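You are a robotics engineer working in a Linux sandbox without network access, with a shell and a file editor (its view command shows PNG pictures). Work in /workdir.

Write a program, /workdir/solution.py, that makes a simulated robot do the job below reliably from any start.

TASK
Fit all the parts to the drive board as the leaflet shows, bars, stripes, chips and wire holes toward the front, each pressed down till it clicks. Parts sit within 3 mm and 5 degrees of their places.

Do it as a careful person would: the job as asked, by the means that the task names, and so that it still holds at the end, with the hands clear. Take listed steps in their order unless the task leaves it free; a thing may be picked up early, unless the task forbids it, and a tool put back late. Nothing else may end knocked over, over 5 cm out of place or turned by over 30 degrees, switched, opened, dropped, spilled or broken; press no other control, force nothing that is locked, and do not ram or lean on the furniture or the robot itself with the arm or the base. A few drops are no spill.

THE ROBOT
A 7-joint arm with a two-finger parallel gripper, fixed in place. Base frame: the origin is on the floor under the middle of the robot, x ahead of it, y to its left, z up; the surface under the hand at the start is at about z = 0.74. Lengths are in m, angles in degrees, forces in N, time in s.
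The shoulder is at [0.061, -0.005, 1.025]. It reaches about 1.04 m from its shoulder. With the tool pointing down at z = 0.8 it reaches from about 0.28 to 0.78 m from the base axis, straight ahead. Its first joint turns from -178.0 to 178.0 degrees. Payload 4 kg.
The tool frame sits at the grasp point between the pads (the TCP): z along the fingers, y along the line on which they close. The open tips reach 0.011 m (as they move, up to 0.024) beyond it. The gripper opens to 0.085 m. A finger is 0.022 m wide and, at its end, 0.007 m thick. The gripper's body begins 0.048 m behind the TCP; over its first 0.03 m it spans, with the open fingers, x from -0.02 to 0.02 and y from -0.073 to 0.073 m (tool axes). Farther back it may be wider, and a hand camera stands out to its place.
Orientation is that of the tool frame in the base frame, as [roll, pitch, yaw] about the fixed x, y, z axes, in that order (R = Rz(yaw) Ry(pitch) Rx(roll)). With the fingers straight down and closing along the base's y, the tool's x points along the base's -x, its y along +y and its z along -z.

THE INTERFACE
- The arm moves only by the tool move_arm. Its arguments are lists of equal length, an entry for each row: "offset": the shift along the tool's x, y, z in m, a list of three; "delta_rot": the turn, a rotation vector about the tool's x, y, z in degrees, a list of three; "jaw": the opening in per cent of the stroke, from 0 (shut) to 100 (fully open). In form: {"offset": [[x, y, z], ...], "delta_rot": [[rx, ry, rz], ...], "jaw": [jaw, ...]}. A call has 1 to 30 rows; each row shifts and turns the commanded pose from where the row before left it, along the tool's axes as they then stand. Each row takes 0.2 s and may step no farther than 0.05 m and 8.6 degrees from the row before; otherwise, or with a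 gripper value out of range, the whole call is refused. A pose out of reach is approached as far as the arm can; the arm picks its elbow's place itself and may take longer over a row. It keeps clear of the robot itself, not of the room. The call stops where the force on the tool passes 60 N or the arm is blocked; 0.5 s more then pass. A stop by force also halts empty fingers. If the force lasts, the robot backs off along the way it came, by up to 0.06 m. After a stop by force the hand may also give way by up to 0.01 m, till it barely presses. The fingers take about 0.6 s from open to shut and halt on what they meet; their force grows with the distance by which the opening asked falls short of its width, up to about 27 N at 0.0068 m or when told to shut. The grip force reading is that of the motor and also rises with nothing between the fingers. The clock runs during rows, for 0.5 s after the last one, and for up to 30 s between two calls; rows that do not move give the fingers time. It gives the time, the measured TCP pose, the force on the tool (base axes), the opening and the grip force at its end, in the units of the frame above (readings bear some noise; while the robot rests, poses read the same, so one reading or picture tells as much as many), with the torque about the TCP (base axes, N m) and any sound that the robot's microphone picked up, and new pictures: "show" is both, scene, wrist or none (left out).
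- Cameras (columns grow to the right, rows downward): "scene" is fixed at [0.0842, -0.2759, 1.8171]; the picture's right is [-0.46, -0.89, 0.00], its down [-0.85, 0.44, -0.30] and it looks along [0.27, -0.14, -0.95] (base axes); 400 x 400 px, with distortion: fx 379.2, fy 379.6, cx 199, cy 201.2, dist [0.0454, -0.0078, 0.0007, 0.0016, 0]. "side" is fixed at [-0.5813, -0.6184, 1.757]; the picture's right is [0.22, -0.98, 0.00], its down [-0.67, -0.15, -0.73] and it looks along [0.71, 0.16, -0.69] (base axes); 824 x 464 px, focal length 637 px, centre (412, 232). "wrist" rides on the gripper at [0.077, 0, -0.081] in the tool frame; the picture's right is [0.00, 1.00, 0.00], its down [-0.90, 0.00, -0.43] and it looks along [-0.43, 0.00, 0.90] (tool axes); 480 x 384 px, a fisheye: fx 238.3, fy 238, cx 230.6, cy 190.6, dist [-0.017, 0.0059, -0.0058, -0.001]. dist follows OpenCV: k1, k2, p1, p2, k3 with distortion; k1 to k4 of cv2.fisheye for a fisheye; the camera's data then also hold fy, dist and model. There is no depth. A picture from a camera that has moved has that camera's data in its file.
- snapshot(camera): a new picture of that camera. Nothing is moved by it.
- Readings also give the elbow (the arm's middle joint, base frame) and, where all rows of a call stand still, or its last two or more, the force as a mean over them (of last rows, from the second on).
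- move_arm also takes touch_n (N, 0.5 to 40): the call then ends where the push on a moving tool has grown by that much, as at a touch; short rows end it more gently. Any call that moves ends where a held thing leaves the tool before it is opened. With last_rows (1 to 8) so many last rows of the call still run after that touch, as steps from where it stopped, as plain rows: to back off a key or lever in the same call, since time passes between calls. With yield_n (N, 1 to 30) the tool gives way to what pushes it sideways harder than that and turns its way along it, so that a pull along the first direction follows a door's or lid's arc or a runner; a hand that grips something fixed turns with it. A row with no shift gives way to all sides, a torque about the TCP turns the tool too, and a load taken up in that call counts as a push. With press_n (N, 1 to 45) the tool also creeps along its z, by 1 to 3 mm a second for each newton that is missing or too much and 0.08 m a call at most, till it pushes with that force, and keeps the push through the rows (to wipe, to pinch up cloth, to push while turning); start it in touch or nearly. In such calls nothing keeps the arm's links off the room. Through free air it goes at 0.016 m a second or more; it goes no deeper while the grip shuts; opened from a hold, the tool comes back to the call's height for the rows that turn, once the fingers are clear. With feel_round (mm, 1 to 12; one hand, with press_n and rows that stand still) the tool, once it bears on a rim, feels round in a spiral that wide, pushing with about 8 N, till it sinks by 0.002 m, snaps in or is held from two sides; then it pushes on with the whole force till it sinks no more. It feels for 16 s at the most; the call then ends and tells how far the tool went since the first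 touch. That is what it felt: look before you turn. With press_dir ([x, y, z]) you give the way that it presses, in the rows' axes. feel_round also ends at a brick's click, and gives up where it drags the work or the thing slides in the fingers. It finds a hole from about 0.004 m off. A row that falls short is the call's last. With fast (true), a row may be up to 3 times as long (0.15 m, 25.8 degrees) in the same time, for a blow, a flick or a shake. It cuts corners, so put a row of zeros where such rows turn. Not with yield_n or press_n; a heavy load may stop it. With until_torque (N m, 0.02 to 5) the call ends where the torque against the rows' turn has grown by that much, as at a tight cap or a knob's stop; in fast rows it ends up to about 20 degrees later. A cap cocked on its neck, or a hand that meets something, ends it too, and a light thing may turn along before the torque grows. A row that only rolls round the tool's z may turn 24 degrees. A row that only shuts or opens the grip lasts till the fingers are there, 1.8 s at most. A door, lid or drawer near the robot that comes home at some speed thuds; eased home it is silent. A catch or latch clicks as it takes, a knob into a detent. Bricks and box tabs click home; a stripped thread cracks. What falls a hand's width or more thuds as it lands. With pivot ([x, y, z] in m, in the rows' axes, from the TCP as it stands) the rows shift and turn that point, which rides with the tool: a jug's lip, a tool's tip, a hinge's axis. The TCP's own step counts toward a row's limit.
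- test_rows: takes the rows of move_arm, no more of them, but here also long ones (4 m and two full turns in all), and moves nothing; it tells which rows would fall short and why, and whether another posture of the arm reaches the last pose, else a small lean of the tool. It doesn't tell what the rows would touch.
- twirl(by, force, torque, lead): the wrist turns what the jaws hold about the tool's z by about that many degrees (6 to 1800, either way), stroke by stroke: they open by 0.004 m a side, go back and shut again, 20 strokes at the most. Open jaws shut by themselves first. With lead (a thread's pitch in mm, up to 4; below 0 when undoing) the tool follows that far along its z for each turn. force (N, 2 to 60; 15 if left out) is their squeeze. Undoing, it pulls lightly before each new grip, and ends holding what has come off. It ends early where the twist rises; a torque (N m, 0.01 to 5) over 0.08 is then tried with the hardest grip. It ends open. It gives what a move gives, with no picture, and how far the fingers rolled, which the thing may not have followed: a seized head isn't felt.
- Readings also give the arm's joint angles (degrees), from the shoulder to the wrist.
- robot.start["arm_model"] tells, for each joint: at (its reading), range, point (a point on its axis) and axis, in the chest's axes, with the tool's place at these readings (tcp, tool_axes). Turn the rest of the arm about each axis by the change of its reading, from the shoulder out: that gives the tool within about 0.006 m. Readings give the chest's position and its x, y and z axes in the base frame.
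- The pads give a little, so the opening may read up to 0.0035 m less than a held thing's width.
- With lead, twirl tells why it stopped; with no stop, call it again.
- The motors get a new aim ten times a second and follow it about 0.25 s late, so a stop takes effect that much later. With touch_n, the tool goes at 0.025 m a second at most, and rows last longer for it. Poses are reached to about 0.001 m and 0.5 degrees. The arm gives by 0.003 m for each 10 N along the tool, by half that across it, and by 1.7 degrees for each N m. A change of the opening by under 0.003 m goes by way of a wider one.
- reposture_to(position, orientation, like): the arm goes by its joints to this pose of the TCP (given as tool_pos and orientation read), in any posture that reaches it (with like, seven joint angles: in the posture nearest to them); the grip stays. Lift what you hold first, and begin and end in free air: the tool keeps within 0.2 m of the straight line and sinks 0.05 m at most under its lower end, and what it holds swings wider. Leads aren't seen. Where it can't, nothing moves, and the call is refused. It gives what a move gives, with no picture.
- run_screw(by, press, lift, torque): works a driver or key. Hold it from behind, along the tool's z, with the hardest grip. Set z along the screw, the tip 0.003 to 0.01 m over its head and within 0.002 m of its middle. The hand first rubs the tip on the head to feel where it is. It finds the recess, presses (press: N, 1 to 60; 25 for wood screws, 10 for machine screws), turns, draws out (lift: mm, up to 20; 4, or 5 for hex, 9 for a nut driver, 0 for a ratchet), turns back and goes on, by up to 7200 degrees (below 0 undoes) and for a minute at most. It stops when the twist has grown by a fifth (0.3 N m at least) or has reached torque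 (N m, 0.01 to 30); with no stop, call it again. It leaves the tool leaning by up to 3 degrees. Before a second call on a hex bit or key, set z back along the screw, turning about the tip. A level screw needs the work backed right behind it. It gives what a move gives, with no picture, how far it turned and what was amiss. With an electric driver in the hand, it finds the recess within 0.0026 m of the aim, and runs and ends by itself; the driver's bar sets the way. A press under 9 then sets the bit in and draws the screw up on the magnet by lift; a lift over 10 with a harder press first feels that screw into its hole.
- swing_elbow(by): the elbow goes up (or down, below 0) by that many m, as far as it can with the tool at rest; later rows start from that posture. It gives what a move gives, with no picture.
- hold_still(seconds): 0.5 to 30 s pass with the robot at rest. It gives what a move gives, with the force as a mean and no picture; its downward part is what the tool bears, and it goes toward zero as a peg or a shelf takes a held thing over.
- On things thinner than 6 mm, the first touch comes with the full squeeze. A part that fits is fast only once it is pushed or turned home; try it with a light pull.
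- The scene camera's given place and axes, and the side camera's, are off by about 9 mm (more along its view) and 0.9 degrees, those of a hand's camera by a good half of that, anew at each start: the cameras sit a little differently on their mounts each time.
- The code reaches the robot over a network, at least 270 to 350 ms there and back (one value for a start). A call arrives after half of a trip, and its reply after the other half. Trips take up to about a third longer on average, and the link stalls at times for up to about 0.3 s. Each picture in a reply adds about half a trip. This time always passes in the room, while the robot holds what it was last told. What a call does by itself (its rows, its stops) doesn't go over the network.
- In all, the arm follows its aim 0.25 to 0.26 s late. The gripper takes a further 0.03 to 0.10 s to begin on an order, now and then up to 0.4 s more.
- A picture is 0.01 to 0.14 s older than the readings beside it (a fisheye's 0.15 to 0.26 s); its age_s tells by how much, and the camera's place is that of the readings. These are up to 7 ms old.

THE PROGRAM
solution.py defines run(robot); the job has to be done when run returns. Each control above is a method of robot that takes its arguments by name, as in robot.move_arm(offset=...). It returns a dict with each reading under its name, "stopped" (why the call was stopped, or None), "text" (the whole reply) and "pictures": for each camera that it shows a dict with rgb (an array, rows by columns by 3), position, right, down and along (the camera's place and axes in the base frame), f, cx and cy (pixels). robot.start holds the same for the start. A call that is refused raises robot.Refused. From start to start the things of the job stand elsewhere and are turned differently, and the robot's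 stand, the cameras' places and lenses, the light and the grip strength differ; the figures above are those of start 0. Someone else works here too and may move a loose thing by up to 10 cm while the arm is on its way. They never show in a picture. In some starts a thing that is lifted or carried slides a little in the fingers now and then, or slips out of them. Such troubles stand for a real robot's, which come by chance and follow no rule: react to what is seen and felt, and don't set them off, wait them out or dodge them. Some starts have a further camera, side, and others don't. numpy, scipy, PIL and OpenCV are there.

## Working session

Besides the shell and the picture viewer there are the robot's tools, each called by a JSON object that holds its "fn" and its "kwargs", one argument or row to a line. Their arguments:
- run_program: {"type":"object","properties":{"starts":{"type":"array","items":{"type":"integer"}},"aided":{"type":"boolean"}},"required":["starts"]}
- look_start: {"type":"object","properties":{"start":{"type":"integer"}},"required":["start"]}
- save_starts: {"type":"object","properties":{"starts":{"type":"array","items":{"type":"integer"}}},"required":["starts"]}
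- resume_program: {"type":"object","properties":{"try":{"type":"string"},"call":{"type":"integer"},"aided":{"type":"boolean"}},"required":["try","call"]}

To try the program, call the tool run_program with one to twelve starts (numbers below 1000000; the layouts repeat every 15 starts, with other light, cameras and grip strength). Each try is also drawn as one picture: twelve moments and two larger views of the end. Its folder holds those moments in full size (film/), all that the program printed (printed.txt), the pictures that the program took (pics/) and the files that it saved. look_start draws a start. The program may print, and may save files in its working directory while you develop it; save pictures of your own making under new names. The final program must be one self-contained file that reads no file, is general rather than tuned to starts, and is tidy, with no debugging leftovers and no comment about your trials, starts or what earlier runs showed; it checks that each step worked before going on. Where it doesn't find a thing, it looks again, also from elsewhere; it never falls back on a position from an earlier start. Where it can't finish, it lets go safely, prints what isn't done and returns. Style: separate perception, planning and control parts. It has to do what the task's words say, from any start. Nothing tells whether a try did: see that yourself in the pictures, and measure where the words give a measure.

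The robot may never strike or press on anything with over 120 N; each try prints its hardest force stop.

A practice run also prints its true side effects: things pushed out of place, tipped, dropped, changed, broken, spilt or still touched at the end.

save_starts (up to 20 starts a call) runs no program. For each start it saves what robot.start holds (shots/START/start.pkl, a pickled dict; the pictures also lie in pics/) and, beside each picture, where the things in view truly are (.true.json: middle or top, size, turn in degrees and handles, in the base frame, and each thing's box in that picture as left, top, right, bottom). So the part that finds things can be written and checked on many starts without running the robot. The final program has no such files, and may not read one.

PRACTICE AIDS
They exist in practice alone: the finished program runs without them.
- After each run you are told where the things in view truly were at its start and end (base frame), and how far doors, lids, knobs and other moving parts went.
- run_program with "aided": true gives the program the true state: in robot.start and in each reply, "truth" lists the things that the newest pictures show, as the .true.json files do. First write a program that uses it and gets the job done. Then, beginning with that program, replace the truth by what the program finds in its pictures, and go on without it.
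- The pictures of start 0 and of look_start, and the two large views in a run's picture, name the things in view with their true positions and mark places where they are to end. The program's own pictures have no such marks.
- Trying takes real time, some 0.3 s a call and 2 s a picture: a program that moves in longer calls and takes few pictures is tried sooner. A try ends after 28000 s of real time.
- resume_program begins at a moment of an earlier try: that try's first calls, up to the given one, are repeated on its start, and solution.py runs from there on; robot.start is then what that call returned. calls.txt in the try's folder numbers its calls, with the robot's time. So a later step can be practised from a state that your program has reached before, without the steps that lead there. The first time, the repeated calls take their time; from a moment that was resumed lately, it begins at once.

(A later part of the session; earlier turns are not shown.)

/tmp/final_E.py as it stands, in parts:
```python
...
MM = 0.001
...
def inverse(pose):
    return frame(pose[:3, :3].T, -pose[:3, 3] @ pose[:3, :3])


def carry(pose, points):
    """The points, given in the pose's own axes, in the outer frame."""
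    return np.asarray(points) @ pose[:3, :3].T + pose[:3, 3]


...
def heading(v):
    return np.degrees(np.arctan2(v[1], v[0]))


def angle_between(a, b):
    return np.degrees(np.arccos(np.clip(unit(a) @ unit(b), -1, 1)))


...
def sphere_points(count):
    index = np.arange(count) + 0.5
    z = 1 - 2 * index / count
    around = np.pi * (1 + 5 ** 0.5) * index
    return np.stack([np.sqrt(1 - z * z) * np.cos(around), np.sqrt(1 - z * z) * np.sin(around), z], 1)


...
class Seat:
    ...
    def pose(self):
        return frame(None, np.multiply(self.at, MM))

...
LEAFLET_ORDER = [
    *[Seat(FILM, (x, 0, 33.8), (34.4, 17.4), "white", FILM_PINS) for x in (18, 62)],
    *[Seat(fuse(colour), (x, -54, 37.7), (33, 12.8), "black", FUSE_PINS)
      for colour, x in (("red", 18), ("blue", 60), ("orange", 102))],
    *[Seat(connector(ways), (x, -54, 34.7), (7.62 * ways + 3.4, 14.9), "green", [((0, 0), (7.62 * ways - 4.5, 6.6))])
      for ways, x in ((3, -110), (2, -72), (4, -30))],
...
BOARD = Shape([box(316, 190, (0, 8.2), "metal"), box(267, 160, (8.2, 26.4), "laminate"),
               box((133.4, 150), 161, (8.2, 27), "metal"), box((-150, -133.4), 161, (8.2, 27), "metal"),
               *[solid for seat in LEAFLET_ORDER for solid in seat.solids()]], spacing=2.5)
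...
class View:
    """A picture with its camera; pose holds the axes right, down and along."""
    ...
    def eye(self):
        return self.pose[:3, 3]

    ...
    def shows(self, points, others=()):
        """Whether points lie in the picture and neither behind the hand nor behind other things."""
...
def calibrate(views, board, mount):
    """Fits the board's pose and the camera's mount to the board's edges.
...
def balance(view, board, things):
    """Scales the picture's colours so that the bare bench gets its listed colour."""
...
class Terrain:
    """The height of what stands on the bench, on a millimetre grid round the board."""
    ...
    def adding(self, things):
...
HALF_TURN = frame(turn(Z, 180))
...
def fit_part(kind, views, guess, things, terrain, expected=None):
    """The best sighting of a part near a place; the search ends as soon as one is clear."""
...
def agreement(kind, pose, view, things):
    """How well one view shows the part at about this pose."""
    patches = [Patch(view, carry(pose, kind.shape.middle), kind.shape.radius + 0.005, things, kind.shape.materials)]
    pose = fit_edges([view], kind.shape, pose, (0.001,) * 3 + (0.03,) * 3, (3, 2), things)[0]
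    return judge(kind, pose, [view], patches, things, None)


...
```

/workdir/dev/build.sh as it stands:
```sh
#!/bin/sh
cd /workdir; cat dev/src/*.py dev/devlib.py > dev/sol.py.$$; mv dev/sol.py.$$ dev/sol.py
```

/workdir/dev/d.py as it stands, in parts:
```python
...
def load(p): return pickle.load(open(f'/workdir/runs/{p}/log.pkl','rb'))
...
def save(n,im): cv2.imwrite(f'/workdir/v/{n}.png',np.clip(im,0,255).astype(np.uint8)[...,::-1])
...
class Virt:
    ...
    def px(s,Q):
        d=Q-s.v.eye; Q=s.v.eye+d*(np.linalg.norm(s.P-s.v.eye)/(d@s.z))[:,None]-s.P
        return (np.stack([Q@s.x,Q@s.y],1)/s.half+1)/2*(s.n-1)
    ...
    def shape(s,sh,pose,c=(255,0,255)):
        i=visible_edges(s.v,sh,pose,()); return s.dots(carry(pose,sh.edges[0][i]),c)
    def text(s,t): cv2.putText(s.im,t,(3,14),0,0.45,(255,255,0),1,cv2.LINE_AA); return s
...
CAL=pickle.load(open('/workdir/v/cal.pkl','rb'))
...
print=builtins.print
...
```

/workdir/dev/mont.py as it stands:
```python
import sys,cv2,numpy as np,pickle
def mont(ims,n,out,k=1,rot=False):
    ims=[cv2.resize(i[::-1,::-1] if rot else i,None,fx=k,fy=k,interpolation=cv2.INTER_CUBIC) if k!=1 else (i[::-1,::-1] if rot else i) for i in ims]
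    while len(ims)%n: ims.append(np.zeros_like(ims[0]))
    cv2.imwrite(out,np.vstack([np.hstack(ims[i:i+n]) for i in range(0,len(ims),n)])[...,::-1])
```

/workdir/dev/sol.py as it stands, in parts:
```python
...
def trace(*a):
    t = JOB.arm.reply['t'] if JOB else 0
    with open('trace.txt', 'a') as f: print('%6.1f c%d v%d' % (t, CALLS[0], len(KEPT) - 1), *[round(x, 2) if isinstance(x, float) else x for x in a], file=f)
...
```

View /workdir/runs/031_start1011/film.png

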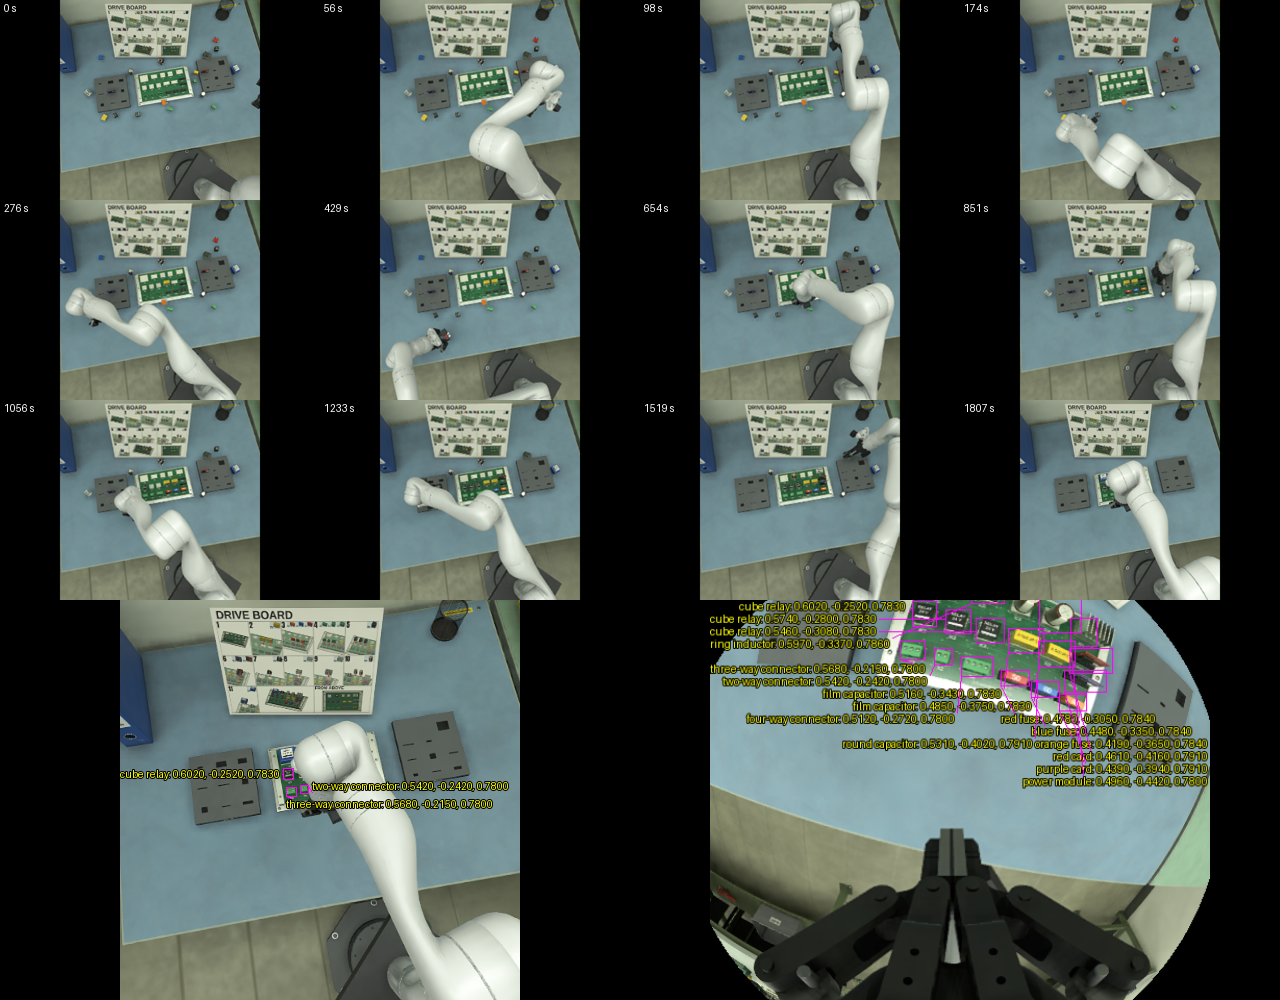

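```bash
cd /workdir/dev; cat > r9.py <<'EOF'
from d import *
from multiprocessing import Pool
RUN=sys.argv[1]; STARTS=range(int(sys.argv[2]),int(sys.argv[3])+1)
def pic(f):
    d=json.load(open(f)); d['rgb']=cv2.imread(f[:-4]+'png')[...,::-1].copy(); return View(d)
def one(s):
    B=CAL[s%15][0]; F=sorted(glob.glob('/workdir/runs/%s_start%d/pics/*_wrist.json'%(RUN,s)),key=lambda f:int(os.path.basename(f).split('_')[0]))
    V=[pic(f) for f in F]
    near=[v for v in V[:5]]
    B,M,share=calibrate(near,B,np.eye(4))
    V=V[-45:]; ids=[os.path.basename(f).split('_')[0] for f in F[-45:]]
    base=[(BOARD,B)]+[(x.kind.shape,B@x.pose) for x in LEAFLET_ORDER[:15]]
    for v in V: v.pose=v.given@M; balance(v,B,base)
    out,ims=[],[]
    for n in (15,16,17,18):
        seat=LEAFLET_ORDER[n]; K=seat.kind; P=B@seat.pose; mid=carry(P,K.shape.middle)
        others=base+[(x.kind.shape,B@x.pose) for x in LEAFLET_ORDER[15:n]]
        good=[]
        for i,v in zip(ids,V):
            if np.linalg.norm(v.eye-mid)<0.3 and v.shows(mid+0.02*sphere_points(20)).all():
                a=sol.agreement(K,P,v,others)
                if a.edges>0.5 and a.colour>0.05: good.append((i,v))
        if not good: out.append('%d %s: no view'%(s,K.name)); ims.append(np.zeros((260,260,3),np.uint8)); continue
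        use=[v for _,v in good[-3:]]
        f=sol.fit_part(K,use,mid,others,None or Terrain(B).adding(others),P)
        e=min((inverse(P)@f.pose@t for t in ([np.eye(4),HALF_TURN] if K.symmetric else [np.eye(4)])),key=lambda e:-np.trace(e))
        out.append('%d %-15s pics %s off %s mm yaw %5.1f tilt %4.1f col %.2f edge %.2f front %.0f'%(s,K.name,[i for i,_ in good[-3:]],((carry(e,K.shape.middle)-K.shape.middle)/MM).round(1),heading(e[:3,0]),angle_between(e[:3,2],Z),f.colour,f.edges,f.sure_of_front))
        i,v=min(good[-3:],key=lambda g:np.linalg.norm(g[1].eye-mid))
        w=Virt(v,mid,0.04,260); w.im=np.ascontiguousarray(np.clip(w.im*v.gain,0,255).astype(np.uint8))
        a,b=w.px(carry(P,np.array([[0,-0.022,0],[0,-0.036,0]]))); cv2.arrowedLine(w.im,tuple(np.int32(a)),tuple(np.int32(b)),(255,0,255),2,tipLength=0.3)
        ims.append(w.text('%d #%s'%(s,i)).im)
    return out,np.vstack(ims)
if __name__=='__main__':
    sol.trace=lambda *a:None
    R=Pool(2).map(one,STARTS,1)
    for o,_ in R: print('\n'.join(o))
    save('a',np.hstack([r[1] for r in R[:5]])); save('b',np.hstack([r[1] for r in R[5:]]))
EOF
time OMP_NUM_THREADS=1 python3 r9.py 031 1010 1019 2>&1 | tail -44 | cut -c1-170
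```

```text
1010 heat sink       pics ['955', '982', '990'] off [0.4 0.2 0.9] mm yaw  -0.3 tilt  0.2 col 0.58 edge 0.67 front inf
1010 round capacitor pics ['1025', '1051', '1059'] off [0.2 0.  2.7] mm yaw  -0.6 tilt  1.9 col 0.31 edge 0.66 front 1954
1010 round capacitor pics ['1025', '1051', '1059'] off [-0.5  0.   2.6] mm yaw  -0.7 tilt  0.9 col 0.44 edge 0.73 front 1482
1010 transformer     pics ['1059'] off [ 0.6 -0.9  1.7] mm yaw  -0.1 tilt  0.1 col 0.32 edge 0.82 front 724
1011 heat sink       pics ['973', '981', '1049'] off [-0.1  0.   1.1] mm yaw   0.1 tilt  0.4 col 0.43 edge 0.75 front inf
1011 round capacitor pics ['1008', '1040', '1049'] off [ 1.1 -0.3  0.9] mm yaw   0.3 tilt  0.8 col 0.36 edge 0.68 front 149
1011 round capacitor pics ['981', '1040', '1049'] off [ 0.3 -0.5  1.7] mm yaw   1.5 tilt  1.7 col 0.37 edge 0.71 front 650
1011 transformer     pics ['1049'] off [-0.4  0.1  2.2] mm yaw  -0.3 tilt  1.1 col 0.33 edge 0.70 front 404
1012 heat sink       pics ['1008', '1016', '1022'] off [0.4 0.2 0.7] mm yaw  -0.3 tilt  1.4 col 0.48 edge 0.58 front inf
1012 round capacitor pics ['1022', '1048', '1056'] off [0.2 0.2 2.6] mm yaw  -1.9 tilt  1.7 col 0.46 edge 0.53 front 3206
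1012 round capacitor pics ['1022', '1048', '1056'] off [0.2 0.1 2. ] mm yaw  -0.6 tilt  1.7 col 0.51 edge 0.57 front 2151
1012 transformer     pics ['1056'] off [0.1 0.6 2.7] mm yaw  -0.2 tilt  1.2 col 0.55 edge 0.76 front 700
1013 heat sink       pics ['885', '911'] off [0.1 0.3 0.4] mm yaw   0.1 tilt  0.4 col 0.45 edge 0.64 front inf
1013 round capacitor pics ['920', '946', '955'] off [0.1 0.6 2.1] mm yaw   1.6 tilt  1.6 col 0.46 edge 0.77 front 1660
1013 round capacitor pics ['955'] off [ 0.2 -0.1  0.9] mm yaw  -0.5 tilt  0.6 col 0.49 edge 0.73 front 362
1013 transformer     pics ['989'] off [-0.2  0.1  1.2] mm yaw   0.1 tilt  1.7 col 0.32 edge 0.83 front 767
1014 heat sink       pics ['1054', '1066', '1074'] off [ 0.8 -0.7 -0.2] mm yaw   0.4 tilt  1.0 col 0.66 edge 0.73 front inf
1014 round capacitor pics ['1074', '1207', '1216'] off [-0.1 -1.3  0.2] mm yaw  -0.2 tilt  1.7 col 0.46 edge 0.67 front 1388
1014 round capacitor pics ['1216'] off [-0.   0.4  2.2] mm yaw  -1.4 tilt  1.4 col 0.50 edge 0.69 front 173
1014 transformer     pics ['1250'] off [0.2 0.7 2.3] mm yaw   0.2 tilt  0.6 col 0.37 edge 0.82 front 752
1015 heat sink       pics ['879', '939', '947'] off [-0.  -0.3  0.4] mm yaw  -0.3 tilt  0.8 col 0.52 edge 0.73 front inf
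1015 round capacitor pics ['879', '893', '947'] off [-0.4  0.   1.3] mm yaw  -0.6 tilt  0.5 col 0.34 edge 0.56 front 872
1015 round capacitor pics ['947'] off [-4.5 -1.2 -0.5] mm yaw   0.8 tilt  1.7 col 0.24 edge 0.58 front 160
1015 transformer     pics ['982'] off [0.9 0.6 2. ] mm yaw   0.1 tilt  0.2 col 0.61 edge 0.78 front 678
1016 heat sink       pics ['987', '1014', '1022'] off [-1.   0.8  1.6] mm yaw  -0.1 tilt  0.3 col 0.50 edge 0.76 front inf
1016 round capacitor pics ['1083', '1091'] off [ 1.  -0.8  1. ] mm yaw  -0.5 tilt  0.6 col 0.31 edge 0.75 front 64
1016 round capacitor pics ['1056', '1091'] off [ 4.6 -3.7  2.5] mm yaw  -3.3 tilt 13.1 col 0.25 edge 0.50 front 131
1016 transformer     pics ['1091'] off [ 0.  -0.5  1.5] mm yaw  -0.4 tilt  0.7 col 0.34 edge 0.78 front 715
1017 heat sink       pics ['1099', '1140', '1148'] off [-0.6 -0.2  1.2] mm yaw  -0.0 tilt  1.1 col 0.51 edge 0.64 front inf
1017 round capacitor pics ['1257', '1274', '1283'] off [-0.   0.5  0.9] mm yaw  -0.1 tilt  0.7 col 0.60 edge 0.62 front 1590
1017 round capacitor: no view
1017 transformer     pics ['1317'] off [ 0.5 -0.4  2.4] mm yaw   0.4 tilt  2.8 col 0.49 edge 0.79 front 791
1018 heat sink       pics ['965', '1029', '1037'] off [ 0.3 -0.2  0.4] mm yaw   0.1 tilt  0.4 col 0.46 edge 0.74 front inf
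1018 round capacitor pics ['1037', '1064', '1072'] off [ 1.5 -0.3  1.2] mm yaw  -0.2 tilt  0.9 col 0.27 edge 0.66 front 1485
1018 round capacitor pics ['1037', '1072'] off [ 1.2 -0.7  1.4] mm yaw   0.4 tilt  1.0 col 0.33 edge 0.68 front 1262
1018 transformer     pics ['1072'] off [-0.2 -0.   2.4] mm yaw  -0.7 tilt  1.3 col 0.33 edge 0.78 front 766
1019 heat sink       pics ['1115', '1141', '1149'] off [-0.1  0.5  0.8] mm yaw   0.0 tilt  0.4 col 0.53 edge 0.73 front inf
1019 round capacitor pics ['1115', '1176', '1184'] off [-0.  -0.1  1.1] mm yaw  -2.0 tilt  0.5 col 0.22 edge 0.66 front 594
1019 round capacitor: no view
1019 transformer     pics ['1184'] off [0.3 0.5 1.1] mm yaw   0.1 tilt  1.3 col 0.39 edge 0.85 front 710
real	1m0.701s
user	1m55.254s
sys	0m1.548s
```

View /workdir/v/a.png

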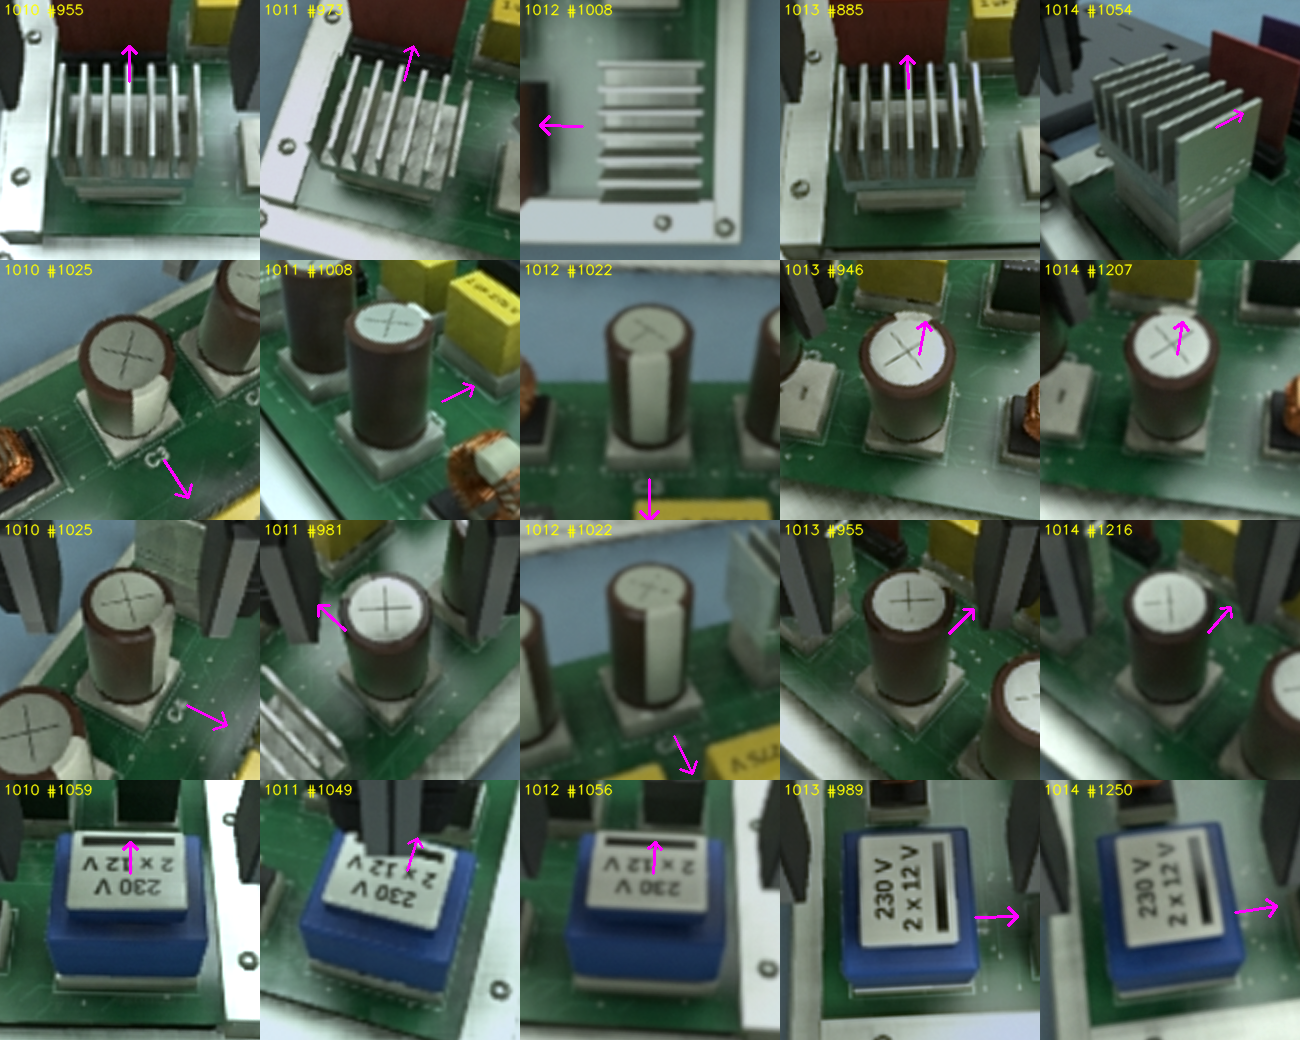

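View /workdir/v/b.png

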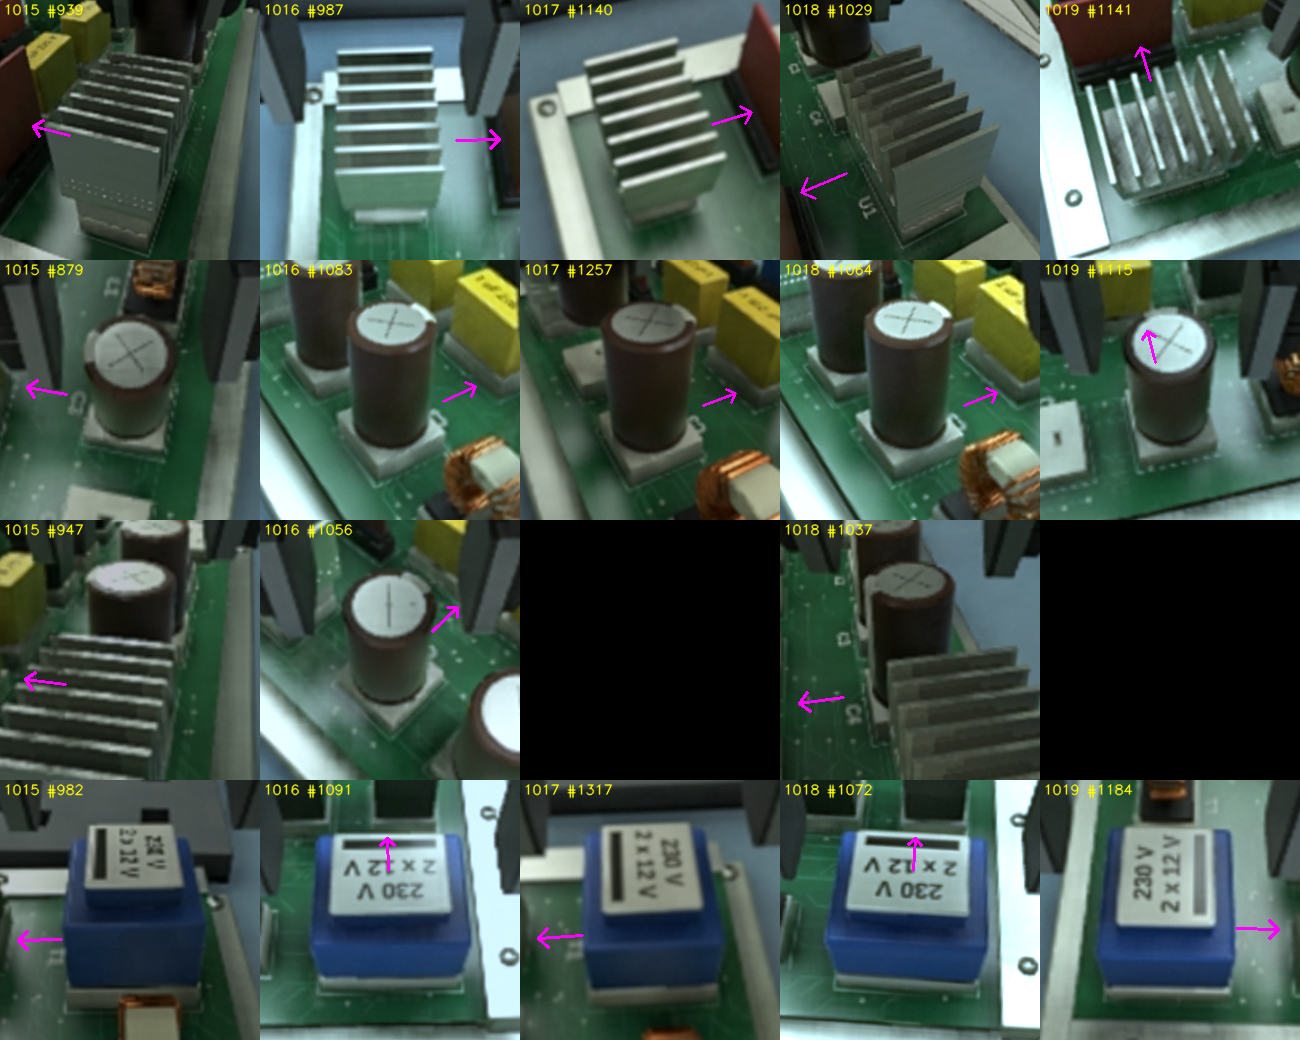

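```bash
cd /workdir; cmp solution.py /tmp/final_E.py && echo same; cat dev/m1.py; ls runs/031_start1015/pics | tail -30; ls runs/031_start1017/pics | tail -30; ls runs | tail -14; ls runs/031_start1015
```

```text
same
import sys, cv2, numpy as np, json
run=sys.argv[1]; ids=sys.argv[2:]
ims=[]
for i in ids:
    im=cv2.imread(f'/workdir/runs/{run}/pics/{i}_wrist.png'); cv2.putText(im,i,(5,20),0,0.7,(0,255,255),2); ims.append(im)
while len(ims)%3: ims.append(ims[0]*0)
cv2.imwrite('/workdir/v/a.png',np.vstack([np.hstack(ims[k:k+3]) for k in range(0,len(ims),3)]))
879_wrist.json
879_wrist.png
884_wrist.json
884_wrist.png
888_wrist.json
888_wrist.png
893_wrist.json
893_wrist.png
905_wrist.json
905_wrist.png
917_wrist.json
917_wrist.png
922_wrist.json
922_wrist.png
927_wrist.json
927_wrist.png
939_wrist.json
939_wrist.png
947_wrist.json
947_wrist.png
952_wrist.json
952_wrist.png
957_wrist.json
957_wrist.png
962_wrist.json
962_wrist.png
974_wrist.json
974_wrist.png
982_wrist.json
982_wrist.png
907_wrist.json
907_wrist.png
913_wrist.json
913_wrist.png
917_wrist.json
917_wrist.png
921_wrist.json
921_wrist.png
926_wrist.json
926_wrist.png
939_wrist.json
939_wrist.png
947_wrist.json
947_wrist.png
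952_wrist.json
952_wrist.png
956_wrist.json
956_wrist.png
961_wrist.json
961_wrist.png
973_wrist.json
973_wrist.png
982_wrist.json
982_wrist.png
987_wrist.json
987_wrist.png
991_wrist.json
991_wrist.png
995_wrist.json
995_wrist.png
028_start1007
028_start1008
029_start1008
030_start1008
031_start1010
031_start1011
031_start1012
031_start1013
031_start1014
031_start1015
031_start1016
031_start1017
031_start1018
031_start1019
calls.txt
film
film.png
pics
printed.txt
solution.py
```

```bash
cd /workdir; cat dev/r9.py; cat runs/031_start1015/printed.txt | tail -60; echo ------; cat runs/031_start1017/printed.txt | tail -60
```

```text
from d import *
from multiprocessing import Pool
RUN=sys.argv[1]; STARTS=range(int(sys.argv[2]),int(sys.argv[3])+1)
def pic(f):
    d=json.load(open(f)); d['rgb']=cv2.imread(f[:-4]+'png')[...,::-1].copy(); return View(d)
def one(s):
    B=CAL[s%15][0]; F=sorted(glob.glob('/workdir/runs/%s_start%d/pics/*_wrist.json'%(RUN,s)),key=lambda f:int(os.path.basename(f).split('_')[0]))
    V=[pic(f) for f in F]
    near=[v for v in V[:5]]
    B,M,share=calibrate(near,B,np.eye(4))
    V=V[-45:]; ids=[os.path.basename(f).split('_')[0] for f in F[-45:]]
    base=[(BOARD,B)]+[(x.kind.shape,B@x.pose) for x in LEAFLET_ORDER[:15]]
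    for v in V: v.pose=v.given@M; balance(v,B,base)
    out,ims=[],[]
    for n in (15,16,17,18):
        seat=LEAFLET_ORDER[n]; K=seat.kind; P=B@seat.pose; mid=carry(P,K.shape.middle)
        others=base+[(x.kind.shape,B@x.pose) for x in LEAFLET_ORDER[15:n]]
        good=[]
        for i,v in zip(ids,V):
            if np.linalg.norm(v.eye-mid)<0.3 and v.shows(mid+0.02*sphere_points(20)).all():
                a=sol.agreement(K,P,v,others)
                if a.edges>0.5 and a.colour>0.05: good.append((i,v))
        if not good: out.append('%d %s: no view'%(s,K.name)); ims.append(np.zeros((260,260,3),np.uint8)); continue
        use=[v for _,v in good[-3:]]
        f=sol.fit_part(K,use,mid,others,None or Terrain(B).adding(others),P)
        e=min((inverse(P)@f.pose@t for t in ([np.eye(4),HALF_TURN] if K.symmetric else [np.eye(4)])),key=lambda e:-np.trace(e))
        out.append('%d %-15s pics %s off %s mm yaw %5.1f tilt %4.1f col %.2f edge %.2f front %.0f'%(s,K.name,[i for i,_ in good[-3:]],((carry(e,K.shape.middle)-K.shape.middle)/MM).round(1),heading(e[:3,0]),angle_between(e[:3,2],Z),f.colour,f.edges,f.sure_of_front))
        i,v=min(good[-3:],key=lambda g:np.linalg.norm(g[1].eye-mid))
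        w=Virt(v,mid,0.04,260); w.im=np.ascontiguousarray(np.clip(w.im*v.gain,0,255).astype(np.uint8))
        a,b=w.px(carry(P,np.array([[0,-0.022,0],[0,-0.036,0]]))); cv2.arrowedLine(w.im,tuple(np.int32(a)),tuple(np.int32(b)),(255,0,255),2,tipLength=0.3)
        ims.append(w.text('%d #%s'%(s,i)).im)
    return out,np.vstack(ims)
if __name__=='__main__':
    sol.trace=lambda *a:None
    R=Pool(2).map(one,STARTS,1)
    for o,_ in R: print('\n'.join(o))
    save('a',np.hstack([r[1] for r in R[:5]])); save('b',np.hstack([r[1] for r in R[5:]]))
Setback: the arm finds no way to its goal.
Setback: the arm finds no way to its goal.
Setback: the heat sink is not where it was.
All parts are fitted.
------
Setback: the film capacitor is not where it was.
Setback: the round capacitor slipped out of the fingers.
Setback: a finger touched something on the way to the round capacitor.
Setback: the round capacitor lies otherwise than it seemed.
All parts are fitted.
```

```bash
cd /workdir; ls runs/031_start1015/pics | grep png | sort -n | tail -24 | tr '\n' ' '; echo; ls runs/031_start1017/pics | grep png | sort -n | tail -24 | tr '\n' ' '; echo; sed -n 1,60p dev/d.py
```

```text
813_wrist.png 818_wrist.png 823_wrist.png 836_wrist.png 844_wrist.png 849_wrist.png 853_wrist.png 858_wrist.png 870_wrist.png 879_wrist.png 884_wrist.png 888_wrist.png 893_wrist.png 905_wrist.png 917_wrist.png 922_wrist.png 927_wrist.png 939_wrist.png 947_wrist.png 952_wrist.png 957_wrist.png 962_wrist.png 974_wrist.png 982_wrist.png 
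1157_wrist.png 1162_wrist.png 1172_wrist.png 1176_wrist.png 1180_wrist.png 1184_wrist.png 1188_wrist.png 1194_wrist.png 1199_wrist.png 1203_wrist.png 1207_wrist.png 1212_wrist.png 1225_wrist.png 1236_wrist.png 1240_wrist.png 1245_wrist.png 1257_wrist.png 1274_wrist.png 1283_wrist.png 1288_wrist.png 1292_wrist.png 1297_wrist.png 1309_wrist.png 1317_wrist.png 
import sys,pickle,time; sys.path.insert(0,'/workdir/dev')
import os; os.system('sh /workdir/dev/build.sh')
from sol import *
from mont import mont
np.set_printoptions(suppress=True,linewidth=170,precision=3)
def rpy(o): return Rotation.from_euler('xyz',o,degrees=True).as_matrix()
H12=frame(Rotation.from_rotvec([0.42,0.44,0.25],degrees=True).as_matrix(),np.array([-0.52,1.89,0.62])*MM)
B12=frame(turn(Z,-90),(0.557,0.0897,0.74))
def load(p): return pickle.load(open(f'/workdir/runs/{p}/log.pkl','rb'))
def mkview(l,H=H12):
    v=View(l['pictures']['wrist'],frame(rpy(l['orientation']),l['tool_pos']),l['grip_width']); v.pose=v.given@H; return v
def save(n,im): cv2.imwrite(f'/workdir/v/{n}.png',np.clip(im,0,255).astype(np.uint8)[...,::-1])
def rect(v,P,xr,yr,z,res):
    xs=np.arange(xr[0],xr[1],res); ys=np.arange(yr[1],yr[0],-res); A,Bb=np.meshgrid(xs,ys)
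    p=carry(P,np.stack([A,Bb,A*0+z],-1)*MM); uv=v.project(p); return v.sample(uv),v.contains(uv)
class Virt:
    def __init__(s,v,P,half=0.032,n=384):
        z=unit(P-v.eye); x=np.cross(z,Z)
        if np.linalg.norm(x)<0.2: x=-v.pose[:3,0]+z*(z@v.pose[:3,0])
        x=unit(x); y=np.cross(z,x); g=np.linspace(-half,half,n); A,Bb=np.meshgrid(g,g)
        s.im=np.ascontiguousarray(np.clip(v.sample(v.project(P+A[...,None]*x+Bb[...,None]*y)),0,255).astype(np.uint8))
        s.v,s.P,s.x,s.y,s.z,s.half,s.n=v,P,x,y,z,half,n
    def px(s,Q):
        d=Q-s.v.eye; Q=s.v.eye+d*(np.linalg.norm(s.P-s.v.eye)/(d@s.z))[:,None]-s.P
        return (np.stack([Q@s.x,Q@s.y],1)/s.half+1)/2*(s.n-1)
    def dots(s,Q,c=(255,0,255),r=1):
        for p in s.px(Q):
            if np.abs(p).max()<1e4: cv2.circle(s.im,(int(p[0]*16),int(p[1]*16)),int(r*16),c,-1,cv2.LINE_AA,4)
        return s
    def shape(s,sh,pose,c=(255,0,255)):
        i=visible_edges(s.v,sh,pose,()); return s.dots(carry(pose,sh.edges[0][i]),c)
    def text(s,t): cv2.putText(s.im,t,(3,14),0,0.45,(255,255,0),1,cv2.LINE_AA); return s
import glob,json
def survey_log(i): return load(os.path.basename(glob.glob(f'/workdir/runs/009_start{i}')[0] if i<8 else f'010_start{i}'))
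def truth(i): return json.load(open(f'/workdir/shots/{i}/pics/000_scene.true.json'))['things']
CAL=pickle.load(open('/workdir/v/cal.pkl','rb'))
def survey(i):
    B,M=CAL[i]; return B,[mkview(l,M) for l in survey_log(i) if l['tag']!='scene']
def mosaic(V,B,xr,yr,z,res):
    xs=np.arange(xr[0],xr[1],res); ys=np.arange(yr[1],yr[0],-res); A,Bb=np.meshgrid(xs,ys)
    p=carry(B,np.stack([A,Bb,A*0+z],-1)*MM); best=np.zeros(A.shape); im=np.zeros(A.shape+(3,),np.float32)
    for v in V:
        uv=v.project(p); small=p[::6,::6]; ok=v.shows(small.reshape(-1,3)).reshape(small.shape[:2])
        ok=cv2.resize(cv2.erode(ok.astype(np.uint8),np.ones((3,3))),A.shape[::-1],interpolation=0)
        d=v.eye-p; r=np.linalg.norm(d,axis=-1); q=ok*(d[...,2]/r)**4/r
        m=q>best; im[m]=v.sample(uv)[m]; best[m]=q[m]
    return im
FURN=pickle.load(open('/workdir/v/furn.pkl','rb'))
KINDS={s.kind.name:s.kind for s in LEAFLET_ORDER}
TN={'three-way connector':'3-way connector','two-way connector':'2-way connector','four-way connector':'4-way connector','cube relay':'relay'}
def world(i):
    B,V=survey(i); T,Lf=FURN[i]; things=[(BOARD,B),*[(TRAYS[k],T[k]) for k in T],(LEAFLET,Lf)]
    for v in V: balance(v,B,things)
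    return B,V,things
def tr(i): return [(KINDS[TN.get(t['name'],t['name'])],t) for t in truth(i)]
def errs(kind,p,t):
    tilt=angle_between(p[:3,2],Z); yaw=heading(p[:3,0]); per=180 if kind.symmetric else 360
    return np.linalg.norm(carry(p,kind.shape.middle)-t['centre'])*1000,tilt-t.get('tilt',0),(yaw-t['yaw']+per/2)%per-per/2
def scene_of(i):
    F=pickle.load(open('/workdir/v/found.pkl','rb')); B,V=survey(i); sc=Scene(B); sc.map_furniture(V)
```

```bash
cd /workdir; python3 dev/m1.py 031_start1015 939 947 952 957 962 982; cp v/a.png v/c4_1015.png; python3 dev/m1.py 031_start1017 1274 1283 1288 1292 1297 1317; cp v/a.png v/c4_1017.png
```

```text
(no output)
```

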